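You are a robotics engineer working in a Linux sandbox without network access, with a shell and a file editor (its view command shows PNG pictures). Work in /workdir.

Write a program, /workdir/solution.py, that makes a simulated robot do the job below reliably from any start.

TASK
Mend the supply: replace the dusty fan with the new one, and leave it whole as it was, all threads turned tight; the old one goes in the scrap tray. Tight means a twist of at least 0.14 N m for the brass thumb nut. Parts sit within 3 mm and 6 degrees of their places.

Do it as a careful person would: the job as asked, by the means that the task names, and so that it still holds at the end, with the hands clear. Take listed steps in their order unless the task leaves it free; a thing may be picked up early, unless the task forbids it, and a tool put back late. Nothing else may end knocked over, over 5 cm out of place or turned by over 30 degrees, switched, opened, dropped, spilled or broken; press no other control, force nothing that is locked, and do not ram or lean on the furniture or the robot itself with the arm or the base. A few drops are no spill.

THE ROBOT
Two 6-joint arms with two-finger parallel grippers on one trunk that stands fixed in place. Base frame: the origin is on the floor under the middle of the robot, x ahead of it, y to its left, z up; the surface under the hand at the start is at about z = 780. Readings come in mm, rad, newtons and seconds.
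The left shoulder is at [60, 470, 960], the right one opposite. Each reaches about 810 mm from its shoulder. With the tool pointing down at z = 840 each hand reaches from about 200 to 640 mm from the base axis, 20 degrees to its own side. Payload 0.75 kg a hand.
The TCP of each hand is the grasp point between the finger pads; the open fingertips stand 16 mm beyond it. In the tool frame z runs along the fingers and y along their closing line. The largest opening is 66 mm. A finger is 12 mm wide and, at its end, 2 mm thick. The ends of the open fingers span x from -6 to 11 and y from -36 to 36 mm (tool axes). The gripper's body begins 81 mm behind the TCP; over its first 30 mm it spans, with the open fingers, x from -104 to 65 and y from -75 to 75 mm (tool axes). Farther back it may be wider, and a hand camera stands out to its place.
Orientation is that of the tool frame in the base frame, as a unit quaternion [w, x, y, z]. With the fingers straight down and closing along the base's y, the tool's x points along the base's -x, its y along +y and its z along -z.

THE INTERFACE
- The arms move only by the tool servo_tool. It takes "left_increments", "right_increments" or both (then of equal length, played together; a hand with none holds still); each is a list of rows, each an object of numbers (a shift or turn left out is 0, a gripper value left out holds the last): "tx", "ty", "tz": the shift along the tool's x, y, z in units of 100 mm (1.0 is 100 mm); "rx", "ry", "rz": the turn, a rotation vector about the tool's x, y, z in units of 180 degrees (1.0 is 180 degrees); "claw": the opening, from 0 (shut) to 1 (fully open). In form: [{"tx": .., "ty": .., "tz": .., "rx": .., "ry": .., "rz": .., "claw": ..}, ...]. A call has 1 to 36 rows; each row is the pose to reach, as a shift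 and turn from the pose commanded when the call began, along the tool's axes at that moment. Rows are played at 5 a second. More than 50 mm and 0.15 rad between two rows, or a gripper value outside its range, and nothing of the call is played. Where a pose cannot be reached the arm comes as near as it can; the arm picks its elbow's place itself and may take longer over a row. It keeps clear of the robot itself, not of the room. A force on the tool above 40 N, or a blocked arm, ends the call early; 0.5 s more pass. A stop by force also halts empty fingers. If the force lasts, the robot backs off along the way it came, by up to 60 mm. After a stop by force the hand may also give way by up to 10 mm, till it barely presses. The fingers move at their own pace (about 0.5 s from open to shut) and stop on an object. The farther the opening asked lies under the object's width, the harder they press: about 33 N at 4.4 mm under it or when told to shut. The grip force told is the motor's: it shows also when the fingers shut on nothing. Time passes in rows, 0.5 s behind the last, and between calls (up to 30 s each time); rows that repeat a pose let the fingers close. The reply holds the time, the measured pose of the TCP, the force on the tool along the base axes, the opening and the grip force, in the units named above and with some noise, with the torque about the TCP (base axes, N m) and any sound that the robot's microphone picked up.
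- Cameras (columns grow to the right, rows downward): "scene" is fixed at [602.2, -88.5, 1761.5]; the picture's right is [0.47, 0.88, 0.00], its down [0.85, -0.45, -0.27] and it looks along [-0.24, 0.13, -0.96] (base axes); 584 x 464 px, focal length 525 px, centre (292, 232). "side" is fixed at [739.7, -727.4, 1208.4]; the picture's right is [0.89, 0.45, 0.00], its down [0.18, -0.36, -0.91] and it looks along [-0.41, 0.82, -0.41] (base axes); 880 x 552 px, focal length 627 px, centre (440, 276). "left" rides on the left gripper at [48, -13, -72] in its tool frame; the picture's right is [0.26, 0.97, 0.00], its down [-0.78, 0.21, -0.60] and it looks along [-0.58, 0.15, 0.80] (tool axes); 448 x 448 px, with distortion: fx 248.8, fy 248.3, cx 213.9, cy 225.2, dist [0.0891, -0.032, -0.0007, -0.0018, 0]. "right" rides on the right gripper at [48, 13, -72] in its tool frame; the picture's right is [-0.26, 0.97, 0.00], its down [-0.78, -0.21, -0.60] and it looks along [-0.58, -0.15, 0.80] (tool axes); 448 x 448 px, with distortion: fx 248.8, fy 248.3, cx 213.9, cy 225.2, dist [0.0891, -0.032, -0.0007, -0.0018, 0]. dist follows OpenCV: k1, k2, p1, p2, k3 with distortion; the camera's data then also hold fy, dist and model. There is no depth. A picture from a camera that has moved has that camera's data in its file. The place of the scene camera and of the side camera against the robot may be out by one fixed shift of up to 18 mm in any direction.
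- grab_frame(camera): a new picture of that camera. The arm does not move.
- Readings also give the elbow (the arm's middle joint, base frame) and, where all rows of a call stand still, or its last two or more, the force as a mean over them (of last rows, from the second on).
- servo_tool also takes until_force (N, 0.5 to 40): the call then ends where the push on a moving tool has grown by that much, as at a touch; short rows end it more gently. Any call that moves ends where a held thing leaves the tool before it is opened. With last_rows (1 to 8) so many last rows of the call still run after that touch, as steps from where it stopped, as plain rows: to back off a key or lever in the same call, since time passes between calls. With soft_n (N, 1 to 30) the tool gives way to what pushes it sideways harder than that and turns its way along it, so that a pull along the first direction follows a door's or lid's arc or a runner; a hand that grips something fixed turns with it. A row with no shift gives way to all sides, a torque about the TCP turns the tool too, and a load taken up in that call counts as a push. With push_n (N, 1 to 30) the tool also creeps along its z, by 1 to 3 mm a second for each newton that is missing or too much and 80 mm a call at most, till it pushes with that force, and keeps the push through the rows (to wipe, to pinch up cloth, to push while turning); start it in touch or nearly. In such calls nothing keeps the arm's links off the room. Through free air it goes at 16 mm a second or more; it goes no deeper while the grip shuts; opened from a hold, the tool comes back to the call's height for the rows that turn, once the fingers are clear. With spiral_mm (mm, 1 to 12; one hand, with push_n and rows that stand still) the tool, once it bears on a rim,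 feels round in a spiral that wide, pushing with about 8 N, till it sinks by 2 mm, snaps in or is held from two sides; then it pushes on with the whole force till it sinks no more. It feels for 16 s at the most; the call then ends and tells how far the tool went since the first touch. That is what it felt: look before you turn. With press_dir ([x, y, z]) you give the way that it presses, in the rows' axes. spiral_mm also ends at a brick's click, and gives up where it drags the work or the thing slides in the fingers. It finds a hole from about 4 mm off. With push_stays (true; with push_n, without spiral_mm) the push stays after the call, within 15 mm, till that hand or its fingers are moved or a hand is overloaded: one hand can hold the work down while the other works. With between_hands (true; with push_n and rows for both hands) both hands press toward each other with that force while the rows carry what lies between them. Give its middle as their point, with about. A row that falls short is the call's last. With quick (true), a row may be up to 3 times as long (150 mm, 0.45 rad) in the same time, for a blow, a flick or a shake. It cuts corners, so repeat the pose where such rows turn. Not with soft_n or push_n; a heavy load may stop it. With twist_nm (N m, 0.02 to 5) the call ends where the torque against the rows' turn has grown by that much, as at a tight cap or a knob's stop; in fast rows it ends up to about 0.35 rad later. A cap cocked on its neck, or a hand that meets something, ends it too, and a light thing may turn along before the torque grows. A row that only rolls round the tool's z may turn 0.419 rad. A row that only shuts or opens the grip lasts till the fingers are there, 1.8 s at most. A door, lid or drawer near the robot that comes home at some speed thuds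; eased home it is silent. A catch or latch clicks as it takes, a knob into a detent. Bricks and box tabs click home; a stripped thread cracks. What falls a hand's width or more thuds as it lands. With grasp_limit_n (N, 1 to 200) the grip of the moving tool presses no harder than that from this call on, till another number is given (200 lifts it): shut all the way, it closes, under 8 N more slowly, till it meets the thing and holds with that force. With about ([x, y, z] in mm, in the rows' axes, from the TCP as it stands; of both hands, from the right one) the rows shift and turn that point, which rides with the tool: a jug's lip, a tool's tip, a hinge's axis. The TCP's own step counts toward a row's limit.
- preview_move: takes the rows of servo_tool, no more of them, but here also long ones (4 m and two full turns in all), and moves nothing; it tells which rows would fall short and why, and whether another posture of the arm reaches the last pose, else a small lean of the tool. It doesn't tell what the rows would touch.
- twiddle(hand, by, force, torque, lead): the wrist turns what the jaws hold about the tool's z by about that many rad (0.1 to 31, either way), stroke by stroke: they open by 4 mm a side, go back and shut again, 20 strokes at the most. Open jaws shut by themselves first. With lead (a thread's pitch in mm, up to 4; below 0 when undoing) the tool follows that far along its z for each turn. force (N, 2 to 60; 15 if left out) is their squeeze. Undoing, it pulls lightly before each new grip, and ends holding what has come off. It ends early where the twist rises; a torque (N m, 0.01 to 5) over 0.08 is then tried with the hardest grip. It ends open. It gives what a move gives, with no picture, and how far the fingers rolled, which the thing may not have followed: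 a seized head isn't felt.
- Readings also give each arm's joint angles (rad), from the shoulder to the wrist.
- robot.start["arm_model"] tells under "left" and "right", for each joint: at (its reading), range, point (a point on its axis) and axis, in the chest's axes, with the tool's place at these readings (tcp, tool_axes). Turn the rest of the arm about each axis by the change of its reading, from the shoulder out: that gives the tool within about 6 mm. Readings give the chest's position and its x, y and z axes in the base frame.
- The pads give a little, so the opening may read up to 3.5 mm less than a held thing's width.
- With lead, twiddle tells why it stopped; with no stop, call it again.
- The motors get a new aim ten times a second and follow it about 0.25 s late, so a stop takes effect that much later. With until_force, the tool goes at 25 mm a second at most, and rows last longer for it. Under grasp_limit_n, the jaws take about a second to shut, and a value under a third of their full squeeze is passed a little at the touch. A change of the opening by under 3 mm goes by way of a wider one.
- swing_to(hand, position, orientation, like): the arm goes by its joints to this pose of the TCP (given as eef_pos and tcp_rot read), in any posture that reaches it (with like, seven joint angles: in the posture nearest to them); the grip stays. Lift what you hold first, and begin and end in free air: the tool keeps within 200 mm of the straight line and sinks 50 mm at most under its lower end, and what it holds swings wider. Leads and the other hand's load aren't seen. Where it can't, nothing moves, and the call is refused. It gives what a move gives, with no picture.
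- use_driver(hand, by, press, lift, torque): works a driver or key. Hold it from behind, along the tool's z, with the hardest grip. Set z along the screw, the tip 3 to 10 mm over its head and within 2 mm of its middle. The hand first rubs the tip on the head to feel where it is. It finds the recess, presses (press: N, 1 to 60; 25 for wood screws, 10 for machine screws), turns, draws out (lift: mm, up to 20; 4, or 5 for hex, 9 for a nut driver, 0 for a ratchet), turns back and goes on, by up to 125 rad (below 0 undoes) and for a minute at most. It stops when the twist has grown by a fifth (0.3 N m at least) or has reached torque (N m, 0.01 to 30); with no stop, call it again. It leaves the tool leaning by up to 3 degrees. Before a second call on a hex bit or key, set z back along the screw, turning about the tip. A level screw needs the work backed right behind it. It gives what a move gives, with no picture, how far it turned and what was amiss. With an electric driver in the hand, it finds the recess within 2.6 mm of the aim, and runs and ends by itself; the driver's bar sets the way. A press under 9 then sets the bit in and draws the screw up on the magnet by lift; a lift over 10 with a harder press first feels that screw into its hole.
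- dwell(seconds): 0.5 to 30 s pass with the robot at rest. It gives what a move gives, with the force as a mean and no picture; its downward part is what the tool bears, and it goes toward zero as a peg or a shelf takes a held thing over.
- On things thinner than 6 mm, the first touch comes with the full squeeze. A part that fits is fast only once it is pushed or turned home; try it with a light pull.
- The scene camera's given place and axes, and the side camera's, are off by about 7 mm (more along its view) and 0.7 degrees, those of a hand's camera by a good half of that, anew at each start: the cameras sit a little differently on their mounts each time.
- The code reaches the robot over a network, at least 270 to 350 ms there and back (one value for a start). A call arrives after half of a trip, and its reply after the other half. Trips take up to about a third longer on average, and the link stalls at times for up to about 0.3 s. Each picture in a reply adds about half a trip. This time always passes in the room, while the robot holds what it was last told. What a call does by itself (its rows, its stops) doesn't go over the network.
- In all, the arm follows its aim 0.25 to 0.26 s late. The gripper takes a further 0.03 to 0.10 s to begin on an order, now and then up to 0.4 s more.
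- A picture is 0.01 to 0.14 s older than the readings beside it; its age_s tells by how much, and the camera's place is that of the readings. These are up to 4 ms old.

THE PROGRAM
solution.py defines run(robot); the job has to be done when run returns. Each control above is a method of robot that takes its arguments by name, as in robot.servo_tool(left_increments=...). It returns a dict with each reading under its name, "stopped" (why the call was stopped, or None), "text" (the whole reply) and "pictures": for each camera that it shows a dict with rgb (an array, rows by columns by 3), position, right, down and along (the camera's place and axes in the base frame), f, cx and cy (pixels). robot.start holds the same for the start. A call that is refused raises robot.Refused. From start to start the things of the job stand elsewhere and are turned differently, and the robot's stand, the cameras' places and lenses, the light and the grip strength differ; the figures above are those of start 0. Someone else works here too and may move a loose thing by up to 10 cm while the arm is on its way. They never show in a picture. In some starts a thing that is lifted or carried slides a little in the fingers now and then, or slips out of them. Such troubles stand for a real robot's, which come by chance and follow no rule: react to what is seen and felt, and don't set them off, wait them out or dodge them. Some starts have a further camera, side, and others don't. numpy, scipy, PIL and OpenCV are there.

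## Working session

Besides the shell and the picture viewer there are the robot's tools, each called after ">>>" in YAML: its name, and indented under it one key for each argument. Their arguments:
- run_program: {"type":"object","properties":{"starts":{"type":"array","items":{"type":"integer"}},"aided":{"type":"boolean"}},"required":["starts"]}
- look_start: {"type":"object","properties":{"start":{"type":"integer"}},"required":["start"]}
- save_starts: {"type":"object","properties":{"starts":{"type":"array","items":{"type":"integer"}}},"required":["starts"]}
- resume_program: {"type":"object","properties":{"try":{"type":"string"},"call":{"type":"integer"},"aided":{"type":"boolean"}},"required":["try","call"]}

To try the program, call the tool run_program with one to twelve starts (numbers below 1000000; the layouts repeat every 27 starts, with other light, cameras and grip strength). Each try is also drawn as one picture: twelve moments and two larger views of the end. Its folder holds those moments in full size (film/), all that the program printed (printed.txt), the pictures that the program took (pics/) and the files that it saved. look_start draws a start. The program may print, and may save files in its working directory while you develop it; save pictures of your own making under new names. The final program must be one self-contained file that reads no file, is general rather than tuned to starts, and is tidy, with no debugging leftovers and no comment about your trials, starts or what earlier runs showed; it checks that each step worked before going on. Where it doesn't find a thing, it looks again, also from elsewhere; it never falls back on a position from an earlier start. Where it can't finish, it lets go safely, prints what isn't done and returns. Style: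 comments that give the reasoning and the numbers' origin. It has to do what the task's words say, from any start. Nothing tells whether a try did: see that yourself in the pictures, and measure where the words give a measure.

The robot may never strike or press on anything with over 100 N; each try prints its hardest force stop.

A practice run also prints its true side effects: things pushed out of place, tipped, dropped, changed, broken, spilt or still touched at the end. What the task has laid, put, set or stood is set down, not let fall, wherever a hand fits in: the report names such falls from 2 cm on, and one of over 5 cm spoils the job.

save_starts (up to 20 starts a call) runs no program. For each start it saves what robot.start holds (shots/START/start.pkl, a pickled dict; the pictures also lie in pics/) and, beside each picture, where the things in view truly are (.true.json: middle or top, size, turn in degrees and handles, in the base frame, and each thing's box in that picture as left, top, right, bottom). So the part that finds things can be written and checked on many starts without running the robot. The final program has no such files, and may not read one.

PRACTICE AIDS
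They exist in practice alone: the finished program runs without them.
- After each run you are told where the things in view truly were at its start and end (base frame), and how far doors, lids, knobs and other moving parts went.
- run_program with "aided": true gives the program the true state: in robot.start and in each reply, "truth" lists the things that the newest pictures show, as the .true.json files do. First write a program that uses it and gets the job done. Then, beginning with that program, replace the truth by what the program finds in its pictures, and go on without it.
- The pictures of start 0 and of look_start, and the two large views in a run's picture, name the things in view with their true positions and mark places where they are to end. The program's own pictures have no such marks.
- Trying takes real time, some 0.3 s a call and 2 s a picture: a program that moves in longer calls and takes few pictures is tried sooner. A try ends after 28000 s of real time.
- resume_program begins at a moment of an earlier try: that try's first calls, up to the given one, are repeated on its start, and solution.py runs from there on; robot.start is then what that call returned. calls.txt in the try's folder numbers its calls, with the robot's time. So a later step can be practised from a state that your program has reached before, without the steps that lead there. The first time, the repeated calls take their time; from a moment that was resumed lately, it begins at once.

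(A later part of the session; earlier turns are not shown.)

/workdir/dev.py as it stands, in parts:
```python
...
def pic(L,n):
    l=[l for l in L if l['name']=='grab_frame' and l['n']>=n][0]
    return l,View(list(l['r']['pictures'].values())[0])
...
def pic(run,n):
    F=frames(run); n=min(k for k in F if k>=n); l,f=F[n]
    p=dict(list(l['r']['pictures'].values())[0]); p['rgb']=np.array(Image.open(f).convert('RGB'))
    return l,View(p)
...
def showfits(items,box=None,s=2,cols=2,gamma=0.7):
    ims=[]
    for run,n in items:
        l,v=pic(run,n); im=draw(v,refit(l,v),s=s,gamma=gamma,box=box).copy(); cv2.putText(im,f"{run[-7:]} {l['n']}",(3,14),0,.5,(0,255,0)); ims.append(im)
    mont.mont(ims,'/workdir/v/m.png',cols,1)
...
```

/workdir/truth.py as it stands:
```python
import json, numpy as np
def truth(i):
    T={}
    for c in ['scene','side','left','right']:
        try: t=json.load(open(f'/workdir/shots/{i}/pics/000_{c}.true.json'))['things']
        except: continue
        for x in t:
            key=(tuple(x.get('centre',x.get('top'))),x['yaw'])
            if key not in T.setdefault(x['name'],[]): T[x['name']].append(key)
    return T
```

```bash
cd /workdir && cat src/j_job.py src/z_run.py
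```

```text
# ---------------------------------------------------------------------------------------------
# The job
# ---------------------------------------------------------------------------------------------

STROKE = 2.8            # a stroke rolls the wrist from minus to plus this, of its 3.05 rad
PITCH = 0.7             # of the M4 studs
STROKE_RISE = PITCH * STROKE / np.pi
NUT_GRIP = 19.5         # the TCP over a nut's underside
LIGHT_GRIP = 17.0
TIGHT = 0.22


class Job(Hands):
    def __init__(self, robot):
        super().__init__(robot)
        self.worker = None      # the arm that works at the supply
        self.tight = set()

    # --- getting ready

    def survey(self):
        for arm in self.arms:
            arm.calibrate(View(self.robot.start["pictures"][arm.side]))
            self.rise(arm)
            arm.swing(self.rest_pose(arm))
        view = self.scene()
        places = [finder(view) for finder in (supply_in_scene, tray_in_scene, new_fan_in_scene)]
        if any(place is None for place in places):
            raise Trouble("the supply, the tray and the new fan are not all to be seen")
        self.bench = Bench(*places, bare_table(view))
        self.supply = self.bench.supply
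        self.worker = max(self.arms, key=lambda arm: min(self.slack_at(arm, stud) for stud in (0, 1)))
        self.visit_supply(self.worker, FULL_GAP)
        self.bench.offset[:2] = (self.supply.place - places[0])[:2, 3]
        for part in self.bench.loose():
            part.place = shift(*self.bench.offset) @ part.place
        self.supply.home = self.supply.place

    def slack_at(self, arm, stud):
        return arm.chain.slack(arm.as_read(self.supply.at(STUDS[stud], 58)))

    def studs(self):
        """The stud that is farther from the worker, and the nearer one."""
        return sorted((0, 1), key=lambda stud: self.slack_at(self.worker, stud))

    def slide(self, way):
        """Slides the supply by its nearer nut.  The jaws close along the way, so that the supply
        cannot tip between them."""
        arm, stud = self.worker, self.studs()[1]
        grips = [flat(*self.over_stud(stud, 58)[:3, 3], np.arctan2(way[1], way[0]) + turn) @ DOWN for turn in ACROSS]
        self.round_nut(stud, min((roll_at(arm, T) for T in grips), key=abs) * arm.roll_sign)
        arm.set_gap(0)
        arm.move(shift(*way) @ arm.tool, step=3, free=False)
        arm.let_go(NUT.opening)
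        self.supply.place = shift(*way) @ self.supply.place
        self.see_supply(arm, 30)
        self.centre_on_nut(stud)

    def draw_near(self):
        """Brings the supply so near that the hand can stand upright over both nuts."""
        for _ in range(4):
            far, near = self.studs()
            short = LEAST_SLACK + 6 - self.slack_at(self.worker, far)
            if short > 0 and near in self.supply.nuts:
                way = (self.worker.chain.shoulder - apply(self.supply.place, STUDS[far])) * [1, 1, 0]
                self.slide(unit(way) * min(short + 8, 30))

    def push_back(self):
        """The supply has to end within 50 mm of where it stood."""
        for _ in range(4):
            way = (self.supply.home - self.supply.place)[:3, 3]
            if norm(way) > 30:
                self.slide(unit(way) * min(norm(way) - 12, 30))

    # --- nuts

    def over_stud(self, stud, z):
        """The tool upright over a stud, turned as it is now."""
        return self.worker.in_line(self.supply.at(STUDS[stud], z)) @ DOWN

    def grip_height(self, stud):
        return min(self.supply.nuts[stud], NUT_FREE) + NUT_GRIP

    def centre_on_nut(self, stud):
        arm = self.worker
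        self.align(arm, lambda: self.see_supply(arm), lambda: self.over_stud(stud, self.grip_height(stud)), 1.3, 2.0)

    def round_nut(self, stud, roll):
        """Brings the open jaws down round a nut on its stud, with the wrist at this roll."""
        arm = self.worker
        self.travel(arm, self.over_stud(stud, 90))
        arm.roll_to(roll, arm.resting, NUT.opening)
        self.see_supply(arm, 20)
        arm.move(self.over_stud(stud, self.grip_height(stud) + 24), step=10)
        self.see_supply(arm)
        arm.move(self.over_stud(stud, self.grip_height(stud) + 2), step=7)
        self.centre_on_nut(stud)

    def new_grip(self, stud, roll):
        """Opens the jaws round a nut and turns them back for the next stroke."""
        self.worker.roll_to(roll, self.worker.resting, NUT.opening)
        self.centre_on_nut(stud)

    def nut_height(self, stud):
        """How high a nut stands over the lid by a new picture; None if it is not on this stud."""
        arm = self.worker
        view = self.see_supply(arm)
        guess = self.supply.place @ shift(*STUDS[stud][:2], min(self.supply.nuts.get(stud, NUT_FREE), NUT_FREE))
        T = self.fit_part(arm, view, Part(NUT), guess, 4)
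        seen = None if T is None else (inv(self.supply.place) @ arm.camera @ T)[:3, 3] - STUDS[stud]
        return seen[2] if T is not None and norm(seen[:2]) < 2.5 else None

    def take_off_nut(self, stud):
        arm, nuts = self.worker, self.supply.nuts
        self.draw_near()
        self.round_nut(stud, STROKE)
        for _ in range(12):
            # Only breaking the nut loose and lifting it need the hard grip.
            seated, free = nuts[stud] == NUT_SEATED, nuts[stud] + STROKE_RISE > NUT_FREE + 0.2
            arm.roll_to(-STROKE, arm.resting, 0 if seated or free else LIGHT_GRIP)
            nuts[stud] += STROKE_RISE
            if free and self.nut_comes_off(stud):
                return self.lay_aside(arm, arm)
            self.new_grip(stud, STROKE)
        raise Trouble("a nut does not come off")

    def nut_comes_off(self, stud):
        """Tries the nut with a light pull."""
        arm = self.worker
        nut = next(nut for nut in self.bench.nuts if nut.place is None)
        self.see_supply(arm)
        arm.grip(nut, self.supply.place @ shift(*STUDS[stud][:2], NUT_FREE))
        start, height = arm.read, self.supply.nuts.pop(stud)
        arm.raise_by(10, step=2.5, free=False)
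        if self.held_on_lid()[2, 3] > NUT_FREE + 3.5:
            return True
        self.supply.nuts[stud] = height
        arm.tap(arm.read[2, 3] - start[2, 3])
        arm.let_go(NUT.opening)
        return False

    def put_on_nut(self, stud):
        """Starts a nut on its stud and runs it down till it is a stroke or less from the guard."""
        arm, nuts = self.worker, self.supply.nuts
        self.draw_near()
        nut = min((nut for nut in self.bench.nuts if nut.place is not None),
                  key=lambda nut: norm(nut.place[:3, 3] - self.supply.place[:3, 3]))
        self.make_ready(nut, STUDS[stud], 0, QUARTERS)
        self.visit_supply(arm)
        self.travel(arm, self.over_stud(stud, 90))
        arm.roll_to(-STROKE, arm.resting, None)
        self.thread_on(STUDS[stud], lambda z: arm.in_line(self.supply.at(STUDS[stud], z)))
        arm.roll_to(STROKE, arm.bearing(0.002), None)
        arm.held, nuts[stud] = None, NUT_FREE - STROKE_RISE
        self.new_grip(stud, -STROKE)
        if self.nut_height(stud) is None:
            del nuts[stud]
            return self.recover(arm, nut, self.supply.at(STUDS[stud], NUT_FREE))
        while nuts[stud] > NUT_SEATED + STROKE_RISE + 0.1:
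            arm.roll_to(STROKE, arm.bearing(), LIGHT_GRIP)
            nuts[stud] -= STROKE_RISE
            self.new_grip(stud, -STROKE)

    def tighten(self, stud):
        """Turns a nut till it meets the guard, backs off, and comes up to the torque slowly.

        That the twist rises at the same place twice shows that it is the nut's, not the wrist's."""
        arm = self.worker
        self.push_back() if self.tight else self.draw_near()
        self.round_nut(stud, -STROKE)
        for _ in range(10):
            if arm.twist(STROKE - arm.roll, 0.17, 0.12):
                self.new_grip(stud, 0.0)
                arm.roll_to(-0.9, arm.resting, 0)
                if arm.twist(1.75, 0.05, TIGHT) and arm.roll > -0.25:
                    break
            self.new_grip(stud, -STROKE)
        else:
            raise Trouble("a nut does not get tight")
        arm.let_go(NUT.opening)
        height = self.nut_height(stud)
        if height is not None and height > NUT_SEATED + 2.2:
            self.supply.nuts[stud] = min(height, NUT_FREE) - 1
            self.take_off_nut(stud)
            raise Trouble("a nut binds before it meets the guard")
        self.supply.nuts[stud] = NUT_SEATED
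        self.tight.add(stud)

    # --- fans and guard

    def held_on_lid(self):
        """Looks, and gives the held part's pose in the lid's frame."""
        arm = self.worker
        if not any(self.see_held(arm, self.see_supply(arm)) for _ in range(2)):
            raise Trouble(f"the {arm.held.kind.name} has shifted in the jaws")
        return inv(self.supply.place) @ arm.tool @ arm.hold

    def seat(self, z):
        return self.supply.place @ shift(SEAT[0], SEAT[1], z)

    def along_studs(self, end):
        """Moves the held part to a height over the lid, with a look every 15 mm or less, so that
        the studs stay in line with its holes.  Gives the height that it has then."""
        arm = self.worker
        height = (arm.tool @ arm.hold - self.seat(0))[2, 3]
        for z in np.linspace(height, end, int(abs(end - height) / 15) + 2)[1:]:
            arm.move(self.seat(z) @ inv(arm.hold), step=3, free=False)
            height = self.held_on_lid()[2, 3]
        return height

    def lower_on(self):
        """Lowers the held part down the studs till it is borne; gives how far it stays over its seat."""
        floor = self.supply.height
        self.worker.touch_down(self.along_studs(floor + 4) - floor + 3)
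        return self.held_on_lid()[2, 3] - floor

    def leave_on(self):
        self.supply.parts.append(self.worker.held.kind)
        self.worker.let_go(FULL_GAP)
        self.worker.raise_by(28, step=8)

    def lift_off(self):
        """Lifts the held part clear of the studs.  If the supply comes along, it is put back."""
        name = self.worker.held.kind.name
        if self.along_studs(STUD_HEIGHT + 8) < STUD_HEIGHT + 1:
            self.lower_on()
            self.leave_on()
            raise Trouble(f"the {name} sticks on the studs")

    def take_off(self, part):
        """Lifts the topmost part off the studs."""
        arm, floor = self.worker, self.supply.height - part.kind.height
        self.visit_supply(arm, FULL_GAP)
        G = min((grasp(part.kind, yaw) for yaw in ACROSS), key=lambda G: abs(roll_at(arm, self.seat(floor) @ G)))
        self.close_in(arm, part, lambda: self.seat(floor), G, lambda: self.see_supply(arm))
        self.supply.parts.pop()
        view = arm.picture()
        self.see_held(arm, view)
        if part.kind is OLD_FAN and self.label is None:
            self.label = label_print(view, arm.mount @ arm.hold)
        self.lift_off()

    def take_off_guard(self):
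        self.take_off(self.bench.guard)
        self.lay_aside(self.worker, self.worker, ACROSS)

    def scrap_old_fan(self):
        """Into the tray, by way of the table and with the other hand if need be."""
        bench, fan = self.bench, self.bench.old_fan
        arm = self.worker
        if OLD_FAN in self.supply.parts:
            self.take_off(fan)
        for _ in range(5):
            taker = max(self.arms, key=lambda a: a.chain.slack(bench.tray.place @ DOWN))
            if fan.place is not None:
                def plan():
                    takes = list(bench.takes(fan, fan.place, self.arms, 40))
                    return bench.into_tray(takes) or bench.onto_table(fan, fan.place, takes, taker)
                arm = self.fetch(fan, plan).arm
            if self.drop_in_tray(arm):
                return
            self.lay_aside(arm, taker)
        raise Trouble("the old fan cannot be brought to the tray")

    def drop_in_tray(self, arm):
        """Lays the held fan in the tray; gives False if this grasp does not reach there."""
        for look in (True, True, False):
            route = self.bench.into_tray([Route(arm, inv(arm.hold), None, 0)])
            if route is None:
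                return False
            if look:
                self.find(arm, self.bench.tray, shift(0, 0, 95) @ route.goal @ route.grasp)
        self.set_down(arm, route.goal, 59)
        return True

    def make_ready(self, part, point, most_lean, quarters):
        """Gets a part into the worker's hand, upright; out of its reach, by way of the table."""
        bench, direct = self.bench, []

        def plan():
            direct[:] = [bench.onto_supply(part, bench.takes(part, part.place, [self.worker], most_lean, quarters), point)]
            return direct[0] or bench.onto_table(part, part.place, bench.takes(part, part.place, self.arms, 40),
                                                 self.worker, quarters)
        for _ in range(5):
            arm = self.fetch(part, plan).arm
            if direct[0]:
                return
            self.lay_aside(arm, self.worker, quarters)
        raise Trouble(f"the {part.kind.name} cannot be brought to the supply")

    def thread_on(self, point, place):
        """Gets the studs' tips into the held part; place(z) is its pose in line with them."""
        arm = self.worker
        holes = np.zeros((1, 3)) if arm.held.kind.round else STUDS - SEAT
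        self.travel(arm, place(STUD_HEIGHT + 22) @ inv(arm.hold))
        self.held_on_lid()
        arm.move(place(STUD_HEIGHT + 6) @ inv(arm.hold), step=7)
        for offset in [(0, 0, 0)] * 2 + [(np.cos(a), np.sin(a), 0) for a in np.arange(6) * 2.1 * np.pi / 3]:
            def goal():
                # The shoulder, which does the lowering, also draws the tool in a little.
                slope = arm.chain.forward(arm.joints)[1][:3, 1]
                over = max((arm.tool @ arm.hold - place(STUD_HEIGHT))[2, 3], 0)
                return shift(*(offset + over * slope / slope[2] * [1, 1, 0])) @ place(STUD_HEIGHT + 3)
            self.align(arm, self.held_on_lid, goal, 0.55, 1.6, 1.0, tries=14)
            for _ in range(2):
                arm.tap(max((arm.tool @ arm.hold - place(NUT_FREE))[2, 3], 4.5))
                miss = apply(self.held_on_lid(), holes) - holes - point
                if miss[:, 2].max() < STUD_HEIGHT - 2:
                    break
            if miss[:, 2].max() < STUD_HEIGHT - 1.3 and np.linalg.norm(miss[:, :2], axis=1).max() < 1.8:
                return
            arm.tap(miss[:, 2].min() - STUD_HEIGHT - 4)
        raise Trouble(f"the {arm.held.kind.name} does not go on the studs")

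    def mount(self, part):
        arm, floor = self.worker, self.supply.height
        self.make_ready(part, SEAT, 8, ACROSS)
        self.travel(arm, self.seat(75) @ inv(arm.hold))
        self.see_held(arm, self.see_supply(arm, 45))
        self.thread_on(SEAT, self.seat)
        if self.lower_on() > 3:
            self.lift_off()
            raise Trouble(f"the {part.kind.name} jams on the studs")
        self.leave_on()
        if not self.sits(part, floor, self.see_supply(arm)) and not self.sits(part, floor, self.visit_supply(arm)):
            self.take_off(part)
            raise Trouble(f"the {part.kind.name} does not sit in its place")

    def sits(self, part, floor, view):
        """Does the worker's picture show the part on the studs, at this height?"""
        T = self.fit_part(self.worker, view, part, self.seat(floor), 8)
        miss = None if T is None else small(inv(self.seat(floor)) @ self.worker.camera @ T)
        return T is not None and norm(miss[:2]) < 2 and abs(miss[2]) < 3 and np.degrees(norm(miss[3:])) < 5

    # --- the order of the steps, and what to do when one fails

    def to_do(self):
        """What is left to do, in its order: for each step its name, its method and what that takes."""
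        if self.supply is None or self.supply.home is None:
            return [("find the supply and mend it", self.survey)]
        bench, parts, nuts = self.bench, self.supply.parts, self.supply.nuts
        far, near = self.studs()
        old = OLD_FAN in parts
        steps = [(old and far in nuts, "take off the far nut", self.take_off_nut, far),
                 (old and near in nuts, "take off the near nut", self.take_off_nut, near),
                 (old and GUARD in parts, "take off the guard", self.take_off_guard),
                 (not bench.in_tray(bench.old_fan), "scrap the old fan", self.scrap_old_fan),
                 (NEW_FAN not in parts, "mount the new fan", self.mount, bench.new_fan),
                 (old or GUARD not in parts, "mount the guard", self.mount, bench.guard),
                 (old or near not in nuts, "put on the near nut", self.put_on_nut, near),
                 (old or far not in nuts, "put on the far nut", self.put_on_nut, far),
                 (far not in self.tight, "tighten the far nut", self.tighten, far),
                 (near not in self.tight, "tighten the near nut", self.tighten, near)]
        return [step[1:] for step in steps if step[0]]

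    def clear_hands(self):
        """After a failed step: both hands end empty and up, and every part's place is known."""
        for arm in self.arms:
            try:
                if arm.held:
                    self.put_away(arm)
            except Slipped:
                part, last = arm.held, arm.tool @ arm.hold
                arm.let_go(FULL_GAP)
                self.recover(arm, part, last)
            if arm.gap < NUT.opening - 3:
                arm.let_go(NUT.opening)
            self.rise(arm)

    def put_away(self, arm):
        """Lays the held part on the table; a nut that is on a stud stays there."""
        arm.set_gap(0)
        seen = (inv(self.supply.place) @ arm.tool @ arm.hold)[:3, 3]
        for stud, point in enumerate(STUDS):
            if arm.held.kind.round and norm((seen - point)[:2]) < 2.5 and seen[2] < STUD_HEIGHT - 1.3:
                self.supply.nuts[stud] = NUT_FREE
                return arm.let_go(NUT.opening)
        arm.raise_by(max(TRAVEL - arm.tool[2, 3], 0), step=5, free=False)
        self.lay_aside(arm, self.worker)

    def recover(self, arm, part, last):
        """Finds where a part has come to lie that was lost at this pose."""
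        if norm((last - self.seat(0))[:2, 3]) < 45:
            view = self.visit_supply(self.worker, FULL_GAP)
            if not part.kind.round and self.sits(part, self.supply.height, view):
                return self.supply.parts.append(part.kind)
            for stud in {0, 1} - set(self.supply.nuts) if part.kind.round else ():
                if self.nut_height(stud) is not None:
                    self.supply.nuts[stud] = NUT_FREE
                    return
        part.place = flat(*last[:2, 3], TABLE_Z, yaw_of(last))
        self.find(arm, part, flat(*last[:2, 3], TRAVEL + 10, yaw_of(arm.in_line(last))) @ DOWN)

    def mend(self):
        failures = collections.Counter()
        while self.to_do() and max(failures.values(), default=0) < 5:
            name = "clear the hands"
            try:
                if failures:
                    self.clear_hands()
                if self.to_do():
                    name, step, *arguments = self.to_do()[0]
                    step(*arguments)
            except Trouble as trouble:
                print(f"Trouble at '{name}': {trouble}.")
                failures[name] += 1
        for finish in [self.clear_hands] * 2 + [lambda arm=arm: self.park(arm) for arm in self.arms]:
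            try:
                finish()
            except Trouble as trouble:
                print(f"Trouble at the end: {trouble}.")
        left = [step[0] for step in self.to_do()]
        print("Not done: " + ", ".join(left) + "." if left else "The supply is mended.")


def run(robot):
    Job(robot).mend()
```

```bash
cd /workdir && cat dev.py exp/spy.py exp/full.py ed.py tr.sh; ls; ls runs | tail -30; ls runs/013_start69 | head -30; nproc; free -g
```

```text
import glob,pickle,cv2,numpy as np,mont
from truth import truth
np.set_printoptions(precision=2,suppress=True,linewidth=200)
def load(upto='y'):
    src=''.join(open(f).read() for f in sorted(glob.glob('/workdir/src/*.py')) if f.split('/')[-1][0]<=upto)
    g={}; exec(compile(src,'src','exec'),g); return g
globals().update({k:v for k,v in load().items() if not k.startswith('__')})
def start(i): return pickle.load(open(f'/workdir/shots/{i}/start.pkl','rb'))
def draw(view,fits,s=2,gamma=0.8,box=None):
    im=cv2.resize((255*view.rgb[:,:,::-1]**gamma).astype('u1'),None,fx=s,fy=s,interpolation=cv2.INTER_CUBIC)
    for f in fits:
        if f is None: continue
        for p,ok in zip(view.project(apply(f.T,f.edges.points)),f.agrees):
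            cv2.circle(im,tuple((((p+.5)*s-.5)*16).round().astype(int)),14,(0,255,0) if ok else (0,0,255),-1,cv2.LINE_AA,4)
    if box: im=im[box[1]*s:box[3]*s,box[0]*s:box[2]*s]
    return im
def deg(v): return np.r_[v[:3],np.degrees(v[3:])]
def rectify(view,T,x0,x1,y0,y1,s=8,z=0,gamma=1):
    X,Y=np.meshgrid(np.arange(x0,x1,1/s),np.arange(y1,y0,-1/s))
    q=view.project(apply(T,np.stack([X,Y,0*X+z],-1))).astype('f4')
    im=cv2.remap((255*view.rgb[:,:,::-1]**gamma).astype('u1'),q,None,cv2.INTER_CUBIC)
    st=5 if s>=10 else 10
    for x in range(-200,201,st):
        cv2.line(im,(int((x-x0)*s),0),(int((x-x0)*s),10),(0,255,0)); cv2.putText(im,str(x),(int((x-x0)*s),22),0,.4,(0,255,0))
        cv2.line(im,(0,int((y1-x)*s)),(10,int((y1-x)*s)),(0,255,0)); cv2.putText(im,str(x),(12,int((y1-x)*s)),0,.4,(0,255,0))
    return im
def log(run): return pickle.load(open(f'/workdir/runs/{run}/log.pkl','rb'))
def pic(L,n):
    l=[l for l in L if l['name']=='grab_frame' and l['n']>=n][0]
    return l,View(list(l['r']['pictures'].values())[0])
def show(run,ns,box=None,s=1,cols=3,gamma=0.8):
    L=log(run) if isinstance(run,str) else run; ims=[]
    for n in ns:
        l,v=pic(L,n); im=draw(v,[],s=s,gamma=gamma,box=box).copy(); cv2.putText(im,str(l['n']),(3,14),0,.5,(0,255,0)); ims.append(im)
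    mont.mont(ims,'/workdir/v/m.png',cols,1)

import json,os,functools
from PIL import Image
@functools.lru_cache(64)
def frames(run):
    """call number -> (log entry, png path)"""
    L=log(run); G=[l for l in L if l['name']=='grab_frame']
    files=sorted(f for f in glob.glob(f'/workdir/runs/{run}/pics/*.png') if not os.path.basename(f).startswith('000_'))
    assert len(files)==len(G),(len(files),len(G))
    return {l['n']:(l,f) for l,f in zip(G,files)}
def pic(run,n):
    F=frames(run); n=min(k for k in F if k>=n); l,f=F[n]
    p=dict(list(l['r']['pictures'].values())[0]); p['rgb']=np.array(Image.open(f).convert('RGB'))
    return l,View(p)
def show(items,box=None,s=1,cols=3,gamma=0.8):
    ims=[]
    for run,n in items:
        l,v=pic(run,n); im=draw(v,[],s=s,gamma=gamma,box=box).copy(); cv2.putText(im,f"{run[-7:]} {l['n']}",(3,14),0,.5,(0,255,0)); ims.append(im)
    mont.mont(ims,'/workdir/v/m.png',cols,1)
KINDS={k.name:k for k in (NUT,GUARD,OLD_FAN,NEW_FAN,TRAY)}
def refit(l,v):
    """the logged fits of a picture, as Fit objects for drawing"""
    out=[]
    for f in l.get('fits',[]):
        fingers=[apply(f['mount'],s) for s in finger_solids(f['gap'])]
        if f['kind']=='lid':
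            S=Supply(np.eye(4)); S.parts=[KINDS[p] for p in f['parts']]; S.nuts=f['nuts']
            front=fingers+([apply(f['mount']@f['hold'],KINDS[f['held']].solid(1.5))] if f['held'] else [])
            e=S.edges_in(v,f['T'],front)[0]
        else:
            k=KINDS[f['kind'].replace('held ','')]; e=k.edges_from(inv(f['T'])[:3,3]).visible(v,f['T'],v.mask(fingers))
        t,nrm,found=match_edges(v,e,f['T'],1.5)
        out.append(Fit(f['T'],e,found&(np.abs(np.sum((v.project(apply(f['T'],e.points))-t)*nrm,1))<0.8),None))
    return out
def showfits(items,box=None,s=2,cols=2,gamma=0.7):
    ims=[]
    for run,n in items:
        l,v=pic(run,n); im=draw(v,refit(l,v),s=s,gamma=gamma,box=box).copy(); cv2.putText(im,f"{run[-7:]} {l['n']}",(3,14),0,.5,(0,255,0)); ims.append(im)
    mont.mont(ims,'/workdir/v/m.png',cols,1)
def share(fit,*groups):
    c=np.isin(fit.edges.group,groups) if groups else np.ones(len(fit.agrees),bool)
    return float(fit.agrees[c].mean()) if c.sum()>=4 else 0.0
Fit.share=share

import pickle,traceback,time,sys
np.set_printoptions(precision=2,suppress=True,linewidth=200)
def deg(v): return np.r_[v[:3],np.degrees(v[3:])]
LOG=[]; DEPTH=[0]; STATE={}
class Spy:
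    def __init__(s,robot): s._r=robot; s.start=robot.start; s.Refused=robot.Refused; s.n=0; s.t=0; s.seen={}; STATE['robot']=s
    def __getattr__(s,name):
        def f(**kw):
            r=getattr(s._r,name)(**kw); s.n+=1; s.t=r.get('time_s',s.t)
            q=dict(r); q['pictures']={c:{k:v for k,v in p.items() if k!='rgb'} for c,p in (r.get('pictures') or {}).items()}
            LOG.append(dict(n=s.n,name=name,kw=kw,r=q))
            e=extra(r)
            if name!='grab_frame' and (e or r.get('stopped')): say('!!',name,e)
            return r
        return f
TRACE=open('trace.txt','w')
def say(*a): r=STATE['robot']; print(f'{r.n:4d} {r.t:6.1f}','  '*DEPTH[0],*a,file=TRACE,flush=True)
def extra(r): return [l for l in r['text'].split('\n') if l and not any(l.startswith(k) for k in ('time_s','left_','right_','chest','left joints','right joints'))]
def tr(*names):
    for l in LOG[::-1]:
        if l['name']=='grab_frame': return [(t['name'][-5:],t.get('centre'),t['yaw'],t.get('tilt')) for t in l['r'].get('truth',[]) if any(n in t['name'] for n in names) and 'centre' in t]
def name_of(x):
    if isinstance(x,Arm): return x.side[0].upper()
    if isinstance(x,Part): return x.kind.name
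    if isinstance(x,np.ndarray) and x.shape==(4,4): return str(x[:3,3].round(1))
    if isinstance(x,(int,float,np.floating)): return f'{x:.1f}'
    return ''
def trace(cls,name,after=None,enter=True):
    raw=cls.__dict__[name]; static=isinstance(raw,staticmethod); f=raw.__func__ if static else raw
    def g(*a,**k):
        if enter: say(name,*[name_of(x) for x in a]); DEPTH[0]+=1
        try: out=f(*a,**k)
        except Trouble as e: say('xx',name,e); raise
        finally: DEPTH[0]-=enter
        if after: after(out,*a)
        return out
    setattr(cls,name,staticmethod(g) if static else g)
def keep(**k):
    for l in LOG[::-1]:
        if l['name']=='grab_frame': l.setdefault('fits',[]).append(k); return
def saw_supply(out,job,arm,*a):
    P=inv(job.supply.place)@arm.tool; f=STATE['lid']
    keep(kind='lid',T=f.T,mount=arm.mount,gap=arm.gap,parts=[p.name for p in job.supply.parts],nuts=set(job.supply.nuts),hold=arm.hold if arm.held else None,held=arm.held.kind.name if arm.held else None,score=f.score)
    say(f'lid {f.score:.2f} tcp',P[:3,3].round(1),f'tilt {tilt_of(P@DOWN):.1f} at',job.supply.place[:2,3].round(0),f'{np.degrees(yaw_of(job.supply.place)):.0f}','err',deg(np.r_[0,0,arm.sag,arm.tilt])[2:5].round(1))
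def saw_part(out,job,arm,part,*a):
    f=STATE['part']; keep(kind=part.kind.name,T=f.T,mount=arm.mount,gap=arm.gap,score=f.score)
    say(f'part {part.kind.name} {f.score:.2f} at',part.place[:3,3].round(1),f'{np.degrees(yaw_of(part.place)):.0f} tcp',(inv(part.place)@arm.tool)[:3,3].round(1),'err',deg(np.r_[0,0,arm.sag,arm.tilt])[2:5].round(1),tr(part.kind.name))
def saw_held(out,arm,view):
    f=STATE['part']; keep(kind='held '+arm.held.kind.name,T=f.T,mount=arm.mount,gap=arm.gap,score=f.score)
    say(f'held {f.score:.2f}',len(STATE['all']),arm.hold[:3,3].round(1),'axis',np.degrees(arm.hold[:2,2]).round(1),'gap',arm.gap)
_fits=Kind.fits
def fits(*a,**k):
    for f in _fits(*a,**k): STATE['part']=f; yield f
Kind.fits=fits
_refined=Kind.refined
def refined(*a,**k):
    f=_refined(*a,**k); STATE.setdefault('all',[]).append(f); return f
Kind.refined=refined
_held=Hands.see_held
def held(arm,view):
    STATE['all']=[]; out=_held(arm,view); A=STATE['all']
    STATE['part']=next((f for f in A if np.allclose(f.T,arm.mount@arm.hold)),max(A,key=lambda f:f.score)); return out
Hands.see_held=staticmethod(held)
_round=Hands.right_way_round
def rwr(self,view,T):
    say('label',np.array([likeness(label_print(view,T@flat(0,0,0,y)),self.label) for y in QUARTERS])); return _round(self,view,T)
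Hands.right_way_round=rwr
trace(Supply,'fit',lambda out,*a:STATE.update(lid=out),False)
trace(Hands,'see_supply',saw_supply,False); trace(Hands,'see_part',saw_part,False); trace(Hands,'see_held',saw_held,False)
trace(Hands,'align',lambda out,*a:say('aligned'),False)
trace(Job,'nut_height',lambda out,*a:say('nut height',None if out is None else round(out,2),a[0].supply.nuts,f"{STATE['part'].score:.2f}",tr('nut','supply')),False)
trace(Job,'sits',lambda out,job,part,floor,view:say('sits',out,f"{STATE['part'].score:.2f}",deg(small(inv(job.seat(floor))@job.worker.camera@STATE['part'].T))),False)
trace(Arm,'twist',lambda out,arm,*a:say('twist',a,out,f'roll {arm.roll:.2f} gap {arm.gap} M',arm.reading('ft_torque')),False)
trace(Arm,'tap',lambda out,arm,down:say(f'tap {down:.1f} -> {out:.1f}'),False)
trace(Arm,'correct',lambda out,arm,d,*a:say('correct',deg(d/.85).round(1)),False)
trace(Arm,'move',lambda out,arm,goal,*a:say('move',arm.side[0],goal[:3,3].round(0),'miss',deg(difference(arm.tool,goal)).round(1),f'slack {arm.chain.slack(arm.read):.0f} lead',(arm.lead[:,1]*1000).round().astype(int)),False)
trace(Arm,'roll_to',lambda out,arm,*a:say(f'rolled {arm.roll:.2f} gap {arm.gap} M',arm.reading('ft_torque')),False)
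trace(Arm,'grip',lambda out,arm,*a:say('gripped',arm.gap,arm.reading('grip_force'),arm.hold[:3,3].round(1)),False)
trace(Job,'held_on_lid',lambda P,*a:say('on lid',P[:3,3].round(2),'rot',np.degrees(rotvec(flat(0,0,0,0)@P)).round(1) if not a[0].worker.held.kind.round else np.degrees(P[:2,2]).round(1),tr(a[0].worker.held.kind.name)),False)
for n in ('fetch','find','set_down','lay_aside','visit_supply','close_in'): trace(Hands,n)
for n in Job.__dict__:
    if n in ('survey','draw_near','round_nut','take_off_nut','nut_comes_off','put_on_nut','screw_down','take_off','scrap_old_fan','drop_in_tray','make_ready','thread_on','mount','tighten','clear_hands','recover','put_away','slide','lift_off','lower_on'): trace(Job,n)
def spied(main):
    def run(robot):
        try: main(Spy(robot))
        except Exception: traceback.print_exc(file=sys.stdout); traceback.print_exc(file=TRACE)
        finally:
            pickle.dump(LOG,open('log.pkl','wb')); say('END')
    return run
run=spied(lambda robot: Job(robot).mend())
def sub(path,old,new,count=1):
    path='/workdir/src/'+path+'.py' if '.' not in path else path
    s=open(path).read(); assert s.count(old)>=1,(path,old); open(path,'w').write(s.replace(old,new) if count==0 else s.replace(old,new,count))
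def between(path,a,b,new):
    path='/workdir/src/'+path+'.py' if '.' not in path else path
    s=open(path).read(); i=s.index(a); j=s.index(b,i+1) if b else len(s); open(path,'w').write(s[:i]+new+s[j:])
#!/bin/bash
# tr.sh RUN_startK from to [grep -v pattern]
awk -v a=$2 -v b=$3 '$1>=a && $1<=b' runs/$1/trace.txt | sed -e 's/ \[(.*//' -e 's/  */ /g' -e 's/\[ /[/g' | grep -v "${4:-zzzz}" | cut -c1-150
__pycache__
build.sh
dev.py
ed.py
errs.pkl
exp
labels.pkl
lidA.pkl
lidB.pkl
lint.sh
mont.py
nutcases.pkl
pics
refit.pkl
refit2.pkl
runs
shots
solution.py
src
start0
t1.py
t10.py
t11.py
t12.py
t13.py
t14.py
t15.py
t16.py
t17.py
t18.py
t19.py
t2.py
t20.py
t21.py
t22.py
t23.py
t24.py
t25.py
t26.py
t27.py
t28.py
t29.py
t3.py
t30.py
t31.py
t32.py
t33.py
t34.py
t4.py
t40.py
t41.py
t42.py
t43.py
t44.py
t45.py
t46.py
t46b.py
t47.py
t48.py
t49.py
t5.py
t50.py
t51.py
t52.py
t53.py
t54.py
t55.py
t56.py
t57.py
t58.py
t59.py
t6.py
t60.py
t61.py
t7.py
t8.py
t9.py
tab.py
tr.sh
truth.py
v
009_start2
009_start8
010_start0
010_start2
010_start6
010_start8
011_start0
011_start3
011_start6
011_start7
012_start0
012_start1
012_start10
012_start19
012_start24
012_start3
012_start6
012_start7
013_start56
013_start58
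013_start59
013_start62
013_start63
013_start65
013_start66
013_start67
013_start68
013_start69
013_start70
013_start71
calls.txt
film
film.png
log.pkl
pics
printed.txt
solution.py
trace.txt
2
               total        used        free      shared  buff/cache   available
Mem:               3           0           3           0           0           3
Swap:              0           0           0
```

```bash
cd /workdir && ./tr.sh 013_start71 385 425 | head -70; cat runs/013_start71/printed.txt | head
```

```text
 385 687.0 rolled -2.79 gap 32.3 M [-0.08 -0.01 -0.04]
 386 687.0 lid 0.96 tcp [45.1 20. 45.6] tilt 0.4 at [494. -121.] -136 err [-1.2 -3. 2.2]
 386 687.0 aligned
 387 691.7 rolled 2.79 gap 19.0 M [0.12 -0.33 0.02]
 388 695.9 rolled -2.79 gap 31.9 M [0. -0.2 0.01]
 389 695.9 lid 0.98 tcp [13.3 28.2 41.9] tilt 1.3 at [474. -135.] -150 err [-2.7 -2. 1.3]
 390 700.9 move r [444. -175. 877.] miss [-1.8 -1.2 -2.4 -0.2 0.3 -0.1] slack 112 lead [-36 -3]
 391 700.9 lid 0.97 tcp [45.9 20.2 44.9] tilt 1.1 at [473. -136.] -151 err [-2.2 -1.6 1.9]
 391 700.9 aligned
 391 700.9 put_on_nut 0.0
 391 700.9 draw_near 
 391 700.9 make_ready thumb nut 0.0 
 391 700.9 fetch thumb nut 
 391 700.9 find R thumb nut [341.6 -144. 913.5]
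 392 703.7 move r [442. -176. 920.] miss [-4.1 -1.7 -2.2 -0.3 0.3 0.3] slack 103 lead [-37 -4]
 393 705.9 move r [342. -144. 920.] miss [-0.7 0.4 2. 0.2 -0.1 0.1] slack 152 lead [-34 -1]
 394 707.5 move r [342. -144. 914.] miss [-0.2 0.1 -1.5 -0.2 0.2 -0.1] slack 154 lead [-36 -4]
 395 707.5 part thumb nut 0.73 at [342.7 -142.9 780. ] -160 tcp [1.6 0.5 139.9] err [5.7 -2.8 0.8]
 396 709.7 move r [342. -143. 920.] miss [-0.5 -2.2 -1.3 -0.4 0.4 -0. ] slack 151 lead [-38 -6]
 397 711.9 move r [342. -143. 864.] miss [-1.8 -0.8 -1.3 0. 0.2 -0.3] slack 168 lead [-39 -7]
 398 711.9 part thumb nut 0.92 at [342.1 -142.6 780. ] -160 tcp [2.5 0.7 86.7] err [10.2 -3.8 -1. ]
 398 711.9 close_in R thumb nut [1. 0. 18.5] 
 399 714.9 move r [341. -143. 826.] miss [-0.6 -1.9 -0.2 -0.1 -0.1 -0.1] slack 169 lead [-39 -7]
 400 714.9 xx see_part the thumb nut is not to be seen
 400 714.9 xx close_in the thumb nut is not to be seen
 400 714.9 xx fetch the thumb nut is not to be seen
 400 714.9 xx make_ready the thumb nut is not to be seen
 400 714.9 xx put_on_nut the thumb nut is not to be seen
 400 714.9 clear_hands 
 401 718.7 move r [341. -145. 920.] miss [-1.3 -1.8 1.9 0.1 -0.1 0. ] slack 150 lead [-37 -5]
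 401 718.7 put_on_nut 0.0
 401 718.7 draw_near 
 401 718.7 make_ready thumb nut 0.0 
 401 718.7 fetch thumb nut 
 401 718.7 find R thumb nut [341.2 -142.9 913.5]
 402 720.4 move r [341. -143. 920.] miss [-0.2 -0.9 -1.2 -0.3 0.2 0. ] slack 146 lead [-38 -7]
 403 722.0 move r [341. -143. 914.] miss [0.2 -1.2 1. -0. 0. -0.1] slack 148 lead [-37 -6]
 404 722.0 part thumb nut 0.88 at [350.1 -141.2 780. ] -160 tcp [9.2 -0.2 137.8] err [13.5 -5.6 -2.7]
 406 728.2 move r [351. -141. 920.] miss [-0. -0.1 0.6 -0.2 -0.2 0. ] slack 134 lead [-37 -5]
 407 730.5 move r [351. -141. 864.] miss [-0.4 0. -1.4 -0.1 -0. -0.2] slack 148 lead [-37 -6]
 408 730.5 xx see_part the thumb nut is not to be seen
 408 730.5 xx fetch the thumb nut is not to be seen
 408 730.5 xx make_ready the thumb nut is not to be seen
 408 730.5 xx put_on_nut the thumb nut is not to be seen
 408 730.5 clear_hands 
 409 733.8 move r [351. -141. 920.] miss [-0.6 -1.3 0.5 0.3 -0.4 0.1] slack 137 lead [-36 -5]
 409 733.8 put_on_nut 0.0
 409 733.8 draw_near 
 409 733.8 make_ready thumb nut 0.0 
 409 733.8 fetch thumb nut 
 409 733.8 find R thumb nut [351. -140.8 913.5]
 410 735.4 move r [351. -141. 920.] miss [-0.9 -1.5 -2. 0. 0.1 -0.2] slack 136 lead [-38 -7]
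 411 737.0 move r [351. -141. 914.] miss [2.2 1.5 2.1 0.6 -0.5 0.1] slack 135 lead [-36 -5]
 412 737.0 xx see_part the thumb nut is not to be seen
 413 740.1 move r [350. -141. 945.] miss [-1.6 -0.8 -0.7 -0.3 0.1 0.4] slack 127 lead [-36 -5]
 414 740.1 part thumb nut 0.80 at [358.6 -140.1 780. ] -160 tcp [10.2 -1.7 169.1] err [18.3 -3.7 -1.6]
 415 743.0 move r [360. -140. 920.] miss [-0.8 0.3 0. -0.2 0.1 0. ] slack 132 lead [-37 -6]
 416 745.2 move r [360. -140. 863.] miss [0.3 -2.4 -1.5 -0.1 0.1 -0.3] slack 148 lead [-38 -7]
 417 745.2 xx see_part the thumb nut is not to be seen
 417 745.2 xx fetch the thumb nut is not to be seen
 417 745.2 xx make_ready the thumb nut is not to be seen
 417 745.2 xx put_on_nut the thumb nut is not to be seen
 417 745.2 clear_hands 
 418 748.4 move r [360. -142. 920.] miss [-0.4 -2.3 0.2 -0.1 -0.2 0. ] slack 136 lead [-36 -6]
 418 748.4 put_on_nut 0.0
 418 748.4 draw_near 
 418 748.4 make_ready thumb nut 0.0 
 418 748.4 fetch thumb nut 
 418 748.4 find R thumb nut [359.6 -139.8 913.5]
 419 750.1 move r [360. -140. 920.] miss [-2.4 -1.1 -0.8 -0.1 0.1 -0.1] slack 135 lead [-37 -6]
Trouble at 'put on the far nut': the thumb nut is not to be seen.
Trouble at 'put on the far nut': the thumb nut is not to be seen.
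Trouble at 'put on the far nut': the thumb nut is not to be seen.
Trouble at 'put on the far nut': the thumb nut is not to be seen.
The supply is mended.
```

```bash
cd /workdir && cat runs/013_start69/printed.txt | head; grep -n "xx" runs/013_start69/trace.txt | head -20
```

```text
Trouble at 'take off the far nut': the thumb nut slipped out of the right hand.
Trouble at 'clear the hands': the thumb nut is not to be found.
Trouble at 'mount the guard': the guard is not to be seen.
Trouble at 'put on the near nut': the thumb nut is not to be found.
Trouble at 'put on the near nut': the thumb nut is not to be found.
Trouble at 'put on the near nut': the thumb nut is not to be found.
Trouble at 'put on the near nut': the thumb nut is not to be found.
Trouble at 'put on the near nut': the thumb nut is not to be found.
Not done: put on the near nut, put on the far nut, tighten the far nut, tighten the near nut.
70:  55  116.5        xx move the thumb nut slipped out of the right hand
71:  55  116.5        xx set_down the thumb nut slipped out of the right hand
72:  55  116.5      xx lay_aside the thumb nut slipped out of the right hand
73:  55  116.5    xx take_off_nut the thumb nut slipped out of the right hand
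76:  56  118.0      xx put_away the thumb nut slipped out of the right hand
85:  62  124.6        xx see_part the thumb nut is not to be seen
87:  64  129.7        xx see_part the thumb nut is not to be seen
89:  66  132.5        xx see_part the thumb nut is not to be seen
91:  69  138.2        xx see_part the thumb nut is not to be seen
93:  72  143.9        xx see_part the thumb nut is not to be seen
95:  75  151.2        xx see_part the thumb nut is not to be seen
97:  78  157.1        xx see_part the thumb nut is not to be seen
100:  81  167.2        xx see_part the thumb nut is not to be seen
103:  85  179.1        xx see_part the thumb nut is not to be seen
105:  88  186.4        xx see_part the thumb nut is not to be seen
106:  88  186.4        xx find the thumb nut is not to be found
107:  88  186.4      xx recover the thumb nut is not to be found
108:  88  186.4    xx clear_hands the thumb nut is not to be found
400: 289  588.2          xx see_part the guard is not to be seen
401: 289  588.2          xx close_in the guard is not to be seen
```

```bash
cd /workdir && python3 -c "
from dev import *
r='013_start71'
showfits([(r,n) for n in (395,398,400,404,408,414)],s=1,cols=3)
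for n in (395,398,400,404): 
    l,v=pic(r,n); print(n,[(t['name'],t.get('centre'),t.get('tilt')) for t in l['r']['truth'] if 'nut' in t['name']])
"; ./tr.sh 013_start71 419 440 | head -30; grep -n "part thumb" runs/013_start71/trace.txt | cut -c1-260 | head -20
```

```text
395 [('brass thumb nut', [346.0, -146.0, 787.0], 0), ('brass thumb nut', [446.0, -177.0, 864.0], 0)]
398 [('brass thumb nut', [346.0, -146.0, 787.0], 0), ('brass thumb nut', [446.0, -177.0, 864.0], 0)]
400 [('brass thumb nut', [346.0, -146.0, 787.0], 0), ('brass thumb nut', [446.0, -177.0, 864.0], 0)]
404 [('brass thumb nut', [346.0, -146.0, 787.0], 0), ('brass thumb nut', [446.0, -177.0, 864.0], 0)]
 419 750.1 move r [360. -140. 920.] miss [-2.4 -1.1 -0.8 -0.1 0.1 -0.1] slack 135 lead [-37 -6]
 420 751.7 move r [360. -140. 913.] miss [-2.1 1.8 1.2 -0. -0.2 0.4] slack 135 lead [-35 -5]
 421 751.7 part thumb nut 0.78 at [351.9 -139.9 780. ] -160 tcp [-5.9 0.1 135.3] err [18.9 -2.1 -0.5]
 422 753.8 move r [353. -140. 920.] miss [-2.6 1.4 0.5 0.1 -0. 0.2] slack 142 lead [-34 -4]
 423 756.1 move r [353. -140. 863.] miss [-0.3 0.2 -1.4 -0.1 0. 0. ] slack 155 lead [-35 -5]
 424 756.1 xx see_part the thumb nut is not to be seen
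 424 756.1 xx fetch the thumb nut is not to be seen
 424 756.1 xx make_ready the thumb nut is not to be seen
 424 756.1 xx put_on_nut the thumb nut is not to be seen
 424 756.1 clear_hands 
 425 759.4 move r [352. -139. 920.] miss [-0.1 -3. 0.1 -0. 0. -0.3] slack 143 lead [-35 -5]
 425 759.4 put_on_nut 0.0
 425 759.4 draw_near 
 425 759.4 make_ready thumb nut 0.0 
 425 759.4 fetch thumb nut 
 425 759.4 find R thumb nut [352.8 -139.6 913.5]
 426 761.0 move r [353. -140. 920.] miss [0.3 -2.3 -1.2 -0.1 0. -0.2] slack 142 lead [-36 -6]
 427 762.6 move r [353. -140. 913.] miss [1.8 0.8 2.1 0.3 -0.2 -0.1] slack 142 lead [-34 -4]
 428 762.6 part thumb nut 1.00 at [348.5 -139.8 780. ] -160 tcp [-6. 1.1 128.9] err [12.2 -1.5 0.3]
 429 764.8 move r [355. -139. 920.] miss [-1.4 -1.2 -1. 0. 0. 0.1] slack 140 lead [-35 -4]
 430 766.4 move r [349. -139. 920.] miss [-0.9 0.6 0.9 0.1 -0. -0.1] slack 144 lead [-34 -4]
 431 768.6 move r [349. -139. 863.] miss [-0.9 0.6 -0.8 -0.2 0.3 -0.2] slack 157 lead [-35 -5]
 432 768.6 part thumb nut 0.95 at [348. -141.1 780. ] -160 tcp [-1.3 -1.9 74.6] err [4.1 -2.2 -0.4]
 432 768.6 close_in R thumb nut [-1. 0. 18.5] 
 433 771.2 move r [349. -141. 826.] miss [-1.2 -0.5 0.2 -0.2 -0.1 0.3] slack 163 lead [-34 -4]
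 434 771.2 part thumb nut 0.98 at [346.3 -142.2 780. ] -160 tcp [-1.7 -0.3 43.1] err [0.5 -2.6 -0.5]
 435 773.9 move r [347. -142. 802.] miss [-0.3 -1.3 -1.5 -0. 0.1 0. ] slack 167 lead [-35 -6]
 436 773.9 part thumb nut 0.99 at [345. -143. 780.] -160 tcp [-1.7 0.8 18.8] err [-1.7 -2.8 -0.1]
 436 773.9 aligned
 437 776.0 gripped 18.6 33.4 [1.6 0. 18.8]
82:  69  132.9        part thumb nut 0.93 at [ 342.6 -143.6  780. ] -160 tcp [-2.1  1.6 62.4] err [-0.8 -1.6  2.4] [('b nut', [346.0, -146.0, 787.0], -61.0, 0), ('b nut', [478.0, -166.0, 864.0], -135.0, 0)]
144: 117  241.9        part thumb nut 0.99 at [ 551.3 -229.8  780. ] 150 tcp [-2.4  2.2 60.2] err [-1.7 -2.   2. ] [('b nut', [346.0, -146.0, 787.0], -61.0, 0), ('b nut', [552.0, -231.0, 787.0], -105.0, 0)]
470: 329  584.1          part thumb nut 0.95 at [ 553.  -232.4  780. ] 150 tcp [ -0.9  -4.9 140.9] err [ 1.  -2.6  1.8] [('b nut', [346.0, -146.0, 787.0], -61.0, 0), ('b nut', [552.0, -231.0, 787.0], -105.0, 0)]
473: 332  588.6        part thumb nut 0.85 at [ 554.3 -232.5  780. ] 150 tcp [ 2.4  2.5 88. ] err [ 4.8 -2.8  1.4] [('b nut', [346.0, -146.0, 787.0], -61.0, 0), ('b nut', [552.0, -231.0, 787.0], -105.0, 0)]
476: 334  591.5          part thumb nut 0.99 at [ 553.1 -231.5  780. ] 150 tcp [-1.6  1.2 39.5] err [ 0.3 -3.5  1.2] [('b nut', [346.0, -146.0, 787.0], -61.0, 0), ('b nut', [552.0, -231.0, 787.0], -105.0, 0)]
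478: 336  594.2          part thumb nut 0.98 at [ 552.4 -231.   780. ] 150 tcp [ 0.1  0.8 19.1] err [-1.2 -3.7  1.1] [('b nut', [346.0, -146.0, 787.0], -61.0, 0), ('b nut', [552.0, -231.0, 787.0], -105.0, 0)]
480: 338  596.3          part thumb nut 1.00 at [ 552.1 -230.8  780. ] 150 tcp [-1.3 -0.9 19. ] err [-1.4 -3.6  0.9] [('b nut', [346.0, -146.0, 787.0], -61.0, 0), ('b nut', [552.0, -231.0, 787.0], -105.0, 0)]
573: 395  707.5          part thumb nut 0.73 at [ 342.7 -142.9  780. ] -160 tcp [  1.6   0.5 139.9] err [ 5.7 -2.8  0.8] [('b nut', [346.0, -146.0, 787.0], -61.0, 0), ('b nut', [446.0, -177.0, 864.0], -89.0, 0)]
576: 398  711.9        part thumb nut 0.92 at [ 342.1 -142.6  780. ] -160 tcp [ 2.5  0.7 86.7] err [10.2 -3.8 -1. ] [('b nut', [346.0, -146.0, 787.0], -61.0, 0), ('b nut', [446.0, -177.0, 864.0], -89.0, 0)]
593: 404  722.0          part thumb nut 0.88 at [ 350.1 -141.2  780. ] -160 tcp [  9.2  -0.2 137.8] err [13.5 -5.6 -2.7] [('b nut', [346.0, -146.0, 787.0], -61.0, 0), ('b nut', [446.0, -177.0, 864.0], -89.0, 0)]
611: 414  740.1          part thumb nut 0.80 at [ 358.6 -140.1  780. ] -160 tcp [ 10.2  -1.7 169.1] err [18.3 -3.7 -1.6] [('b nut', [346.0, -146.0, 787.0], -61.0, 0), ('b nut', [446.0, -177.0, 864.0], -89.0, 0)]
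627: 421  751.7          part thumb nut 0.78 at [ 351.9 -139.9  780. ] -160 tcp [ -5.9   0.1 135.3] err [18.9 -2.1 -0.5] [('b nut', [346.0, -146.0, 787.0], -61.0, 0), ('b nut', [446.0, -177.0, 864.0], -89.0, 0)]
643: 428  762.6          part thumb nut 1.00 at [ 348.5 -139.8  780. ] -160 tcp [ -6.    1.1 128.9] err [12.2 -1.5  0.3] [('b nut', [346.0, -146.0, 787.0], -61.0, 0), ('b nut', [446.0, -177.0, 864.0], -89.0, 0)]
647: 432  768.6        part thumb nut 0.95 at [ 348.  -141.1  780. ] -160 tcp [-1.3 -1.9 74.6] err [ 4.1 -2.2 -0.4] [('b nut', [346.0, -146.0, 787.0], -61.0, 0), ('b nut', [446.0, -177.0, 864.0], -89.0, 0)]
650: 434  771.2          part thumb nut 0.98 at [ 346.3 -142.2  780. ] -160 tcp [-1.7 -0.3 43.1] err [ 0.5 -2.6 -0.5] [('b nut', [346.0, -146.0, 787.0], -61.0, 0), ('b nut', [446.0, -177.0, 864.0], -89.0, 0)]
652: 436  773.9          part thumb nut 0.99 at [ 345. -143.  780.] -160 tcp [-1.7  0.8 18.8] err [-1.7 -2.8 -0.1] [('b nut', [346.0, -146.0, 787.0], -61.0, 0), ('b nut', [446.0, -177.0, 864.0], -89.0, 0)]
```

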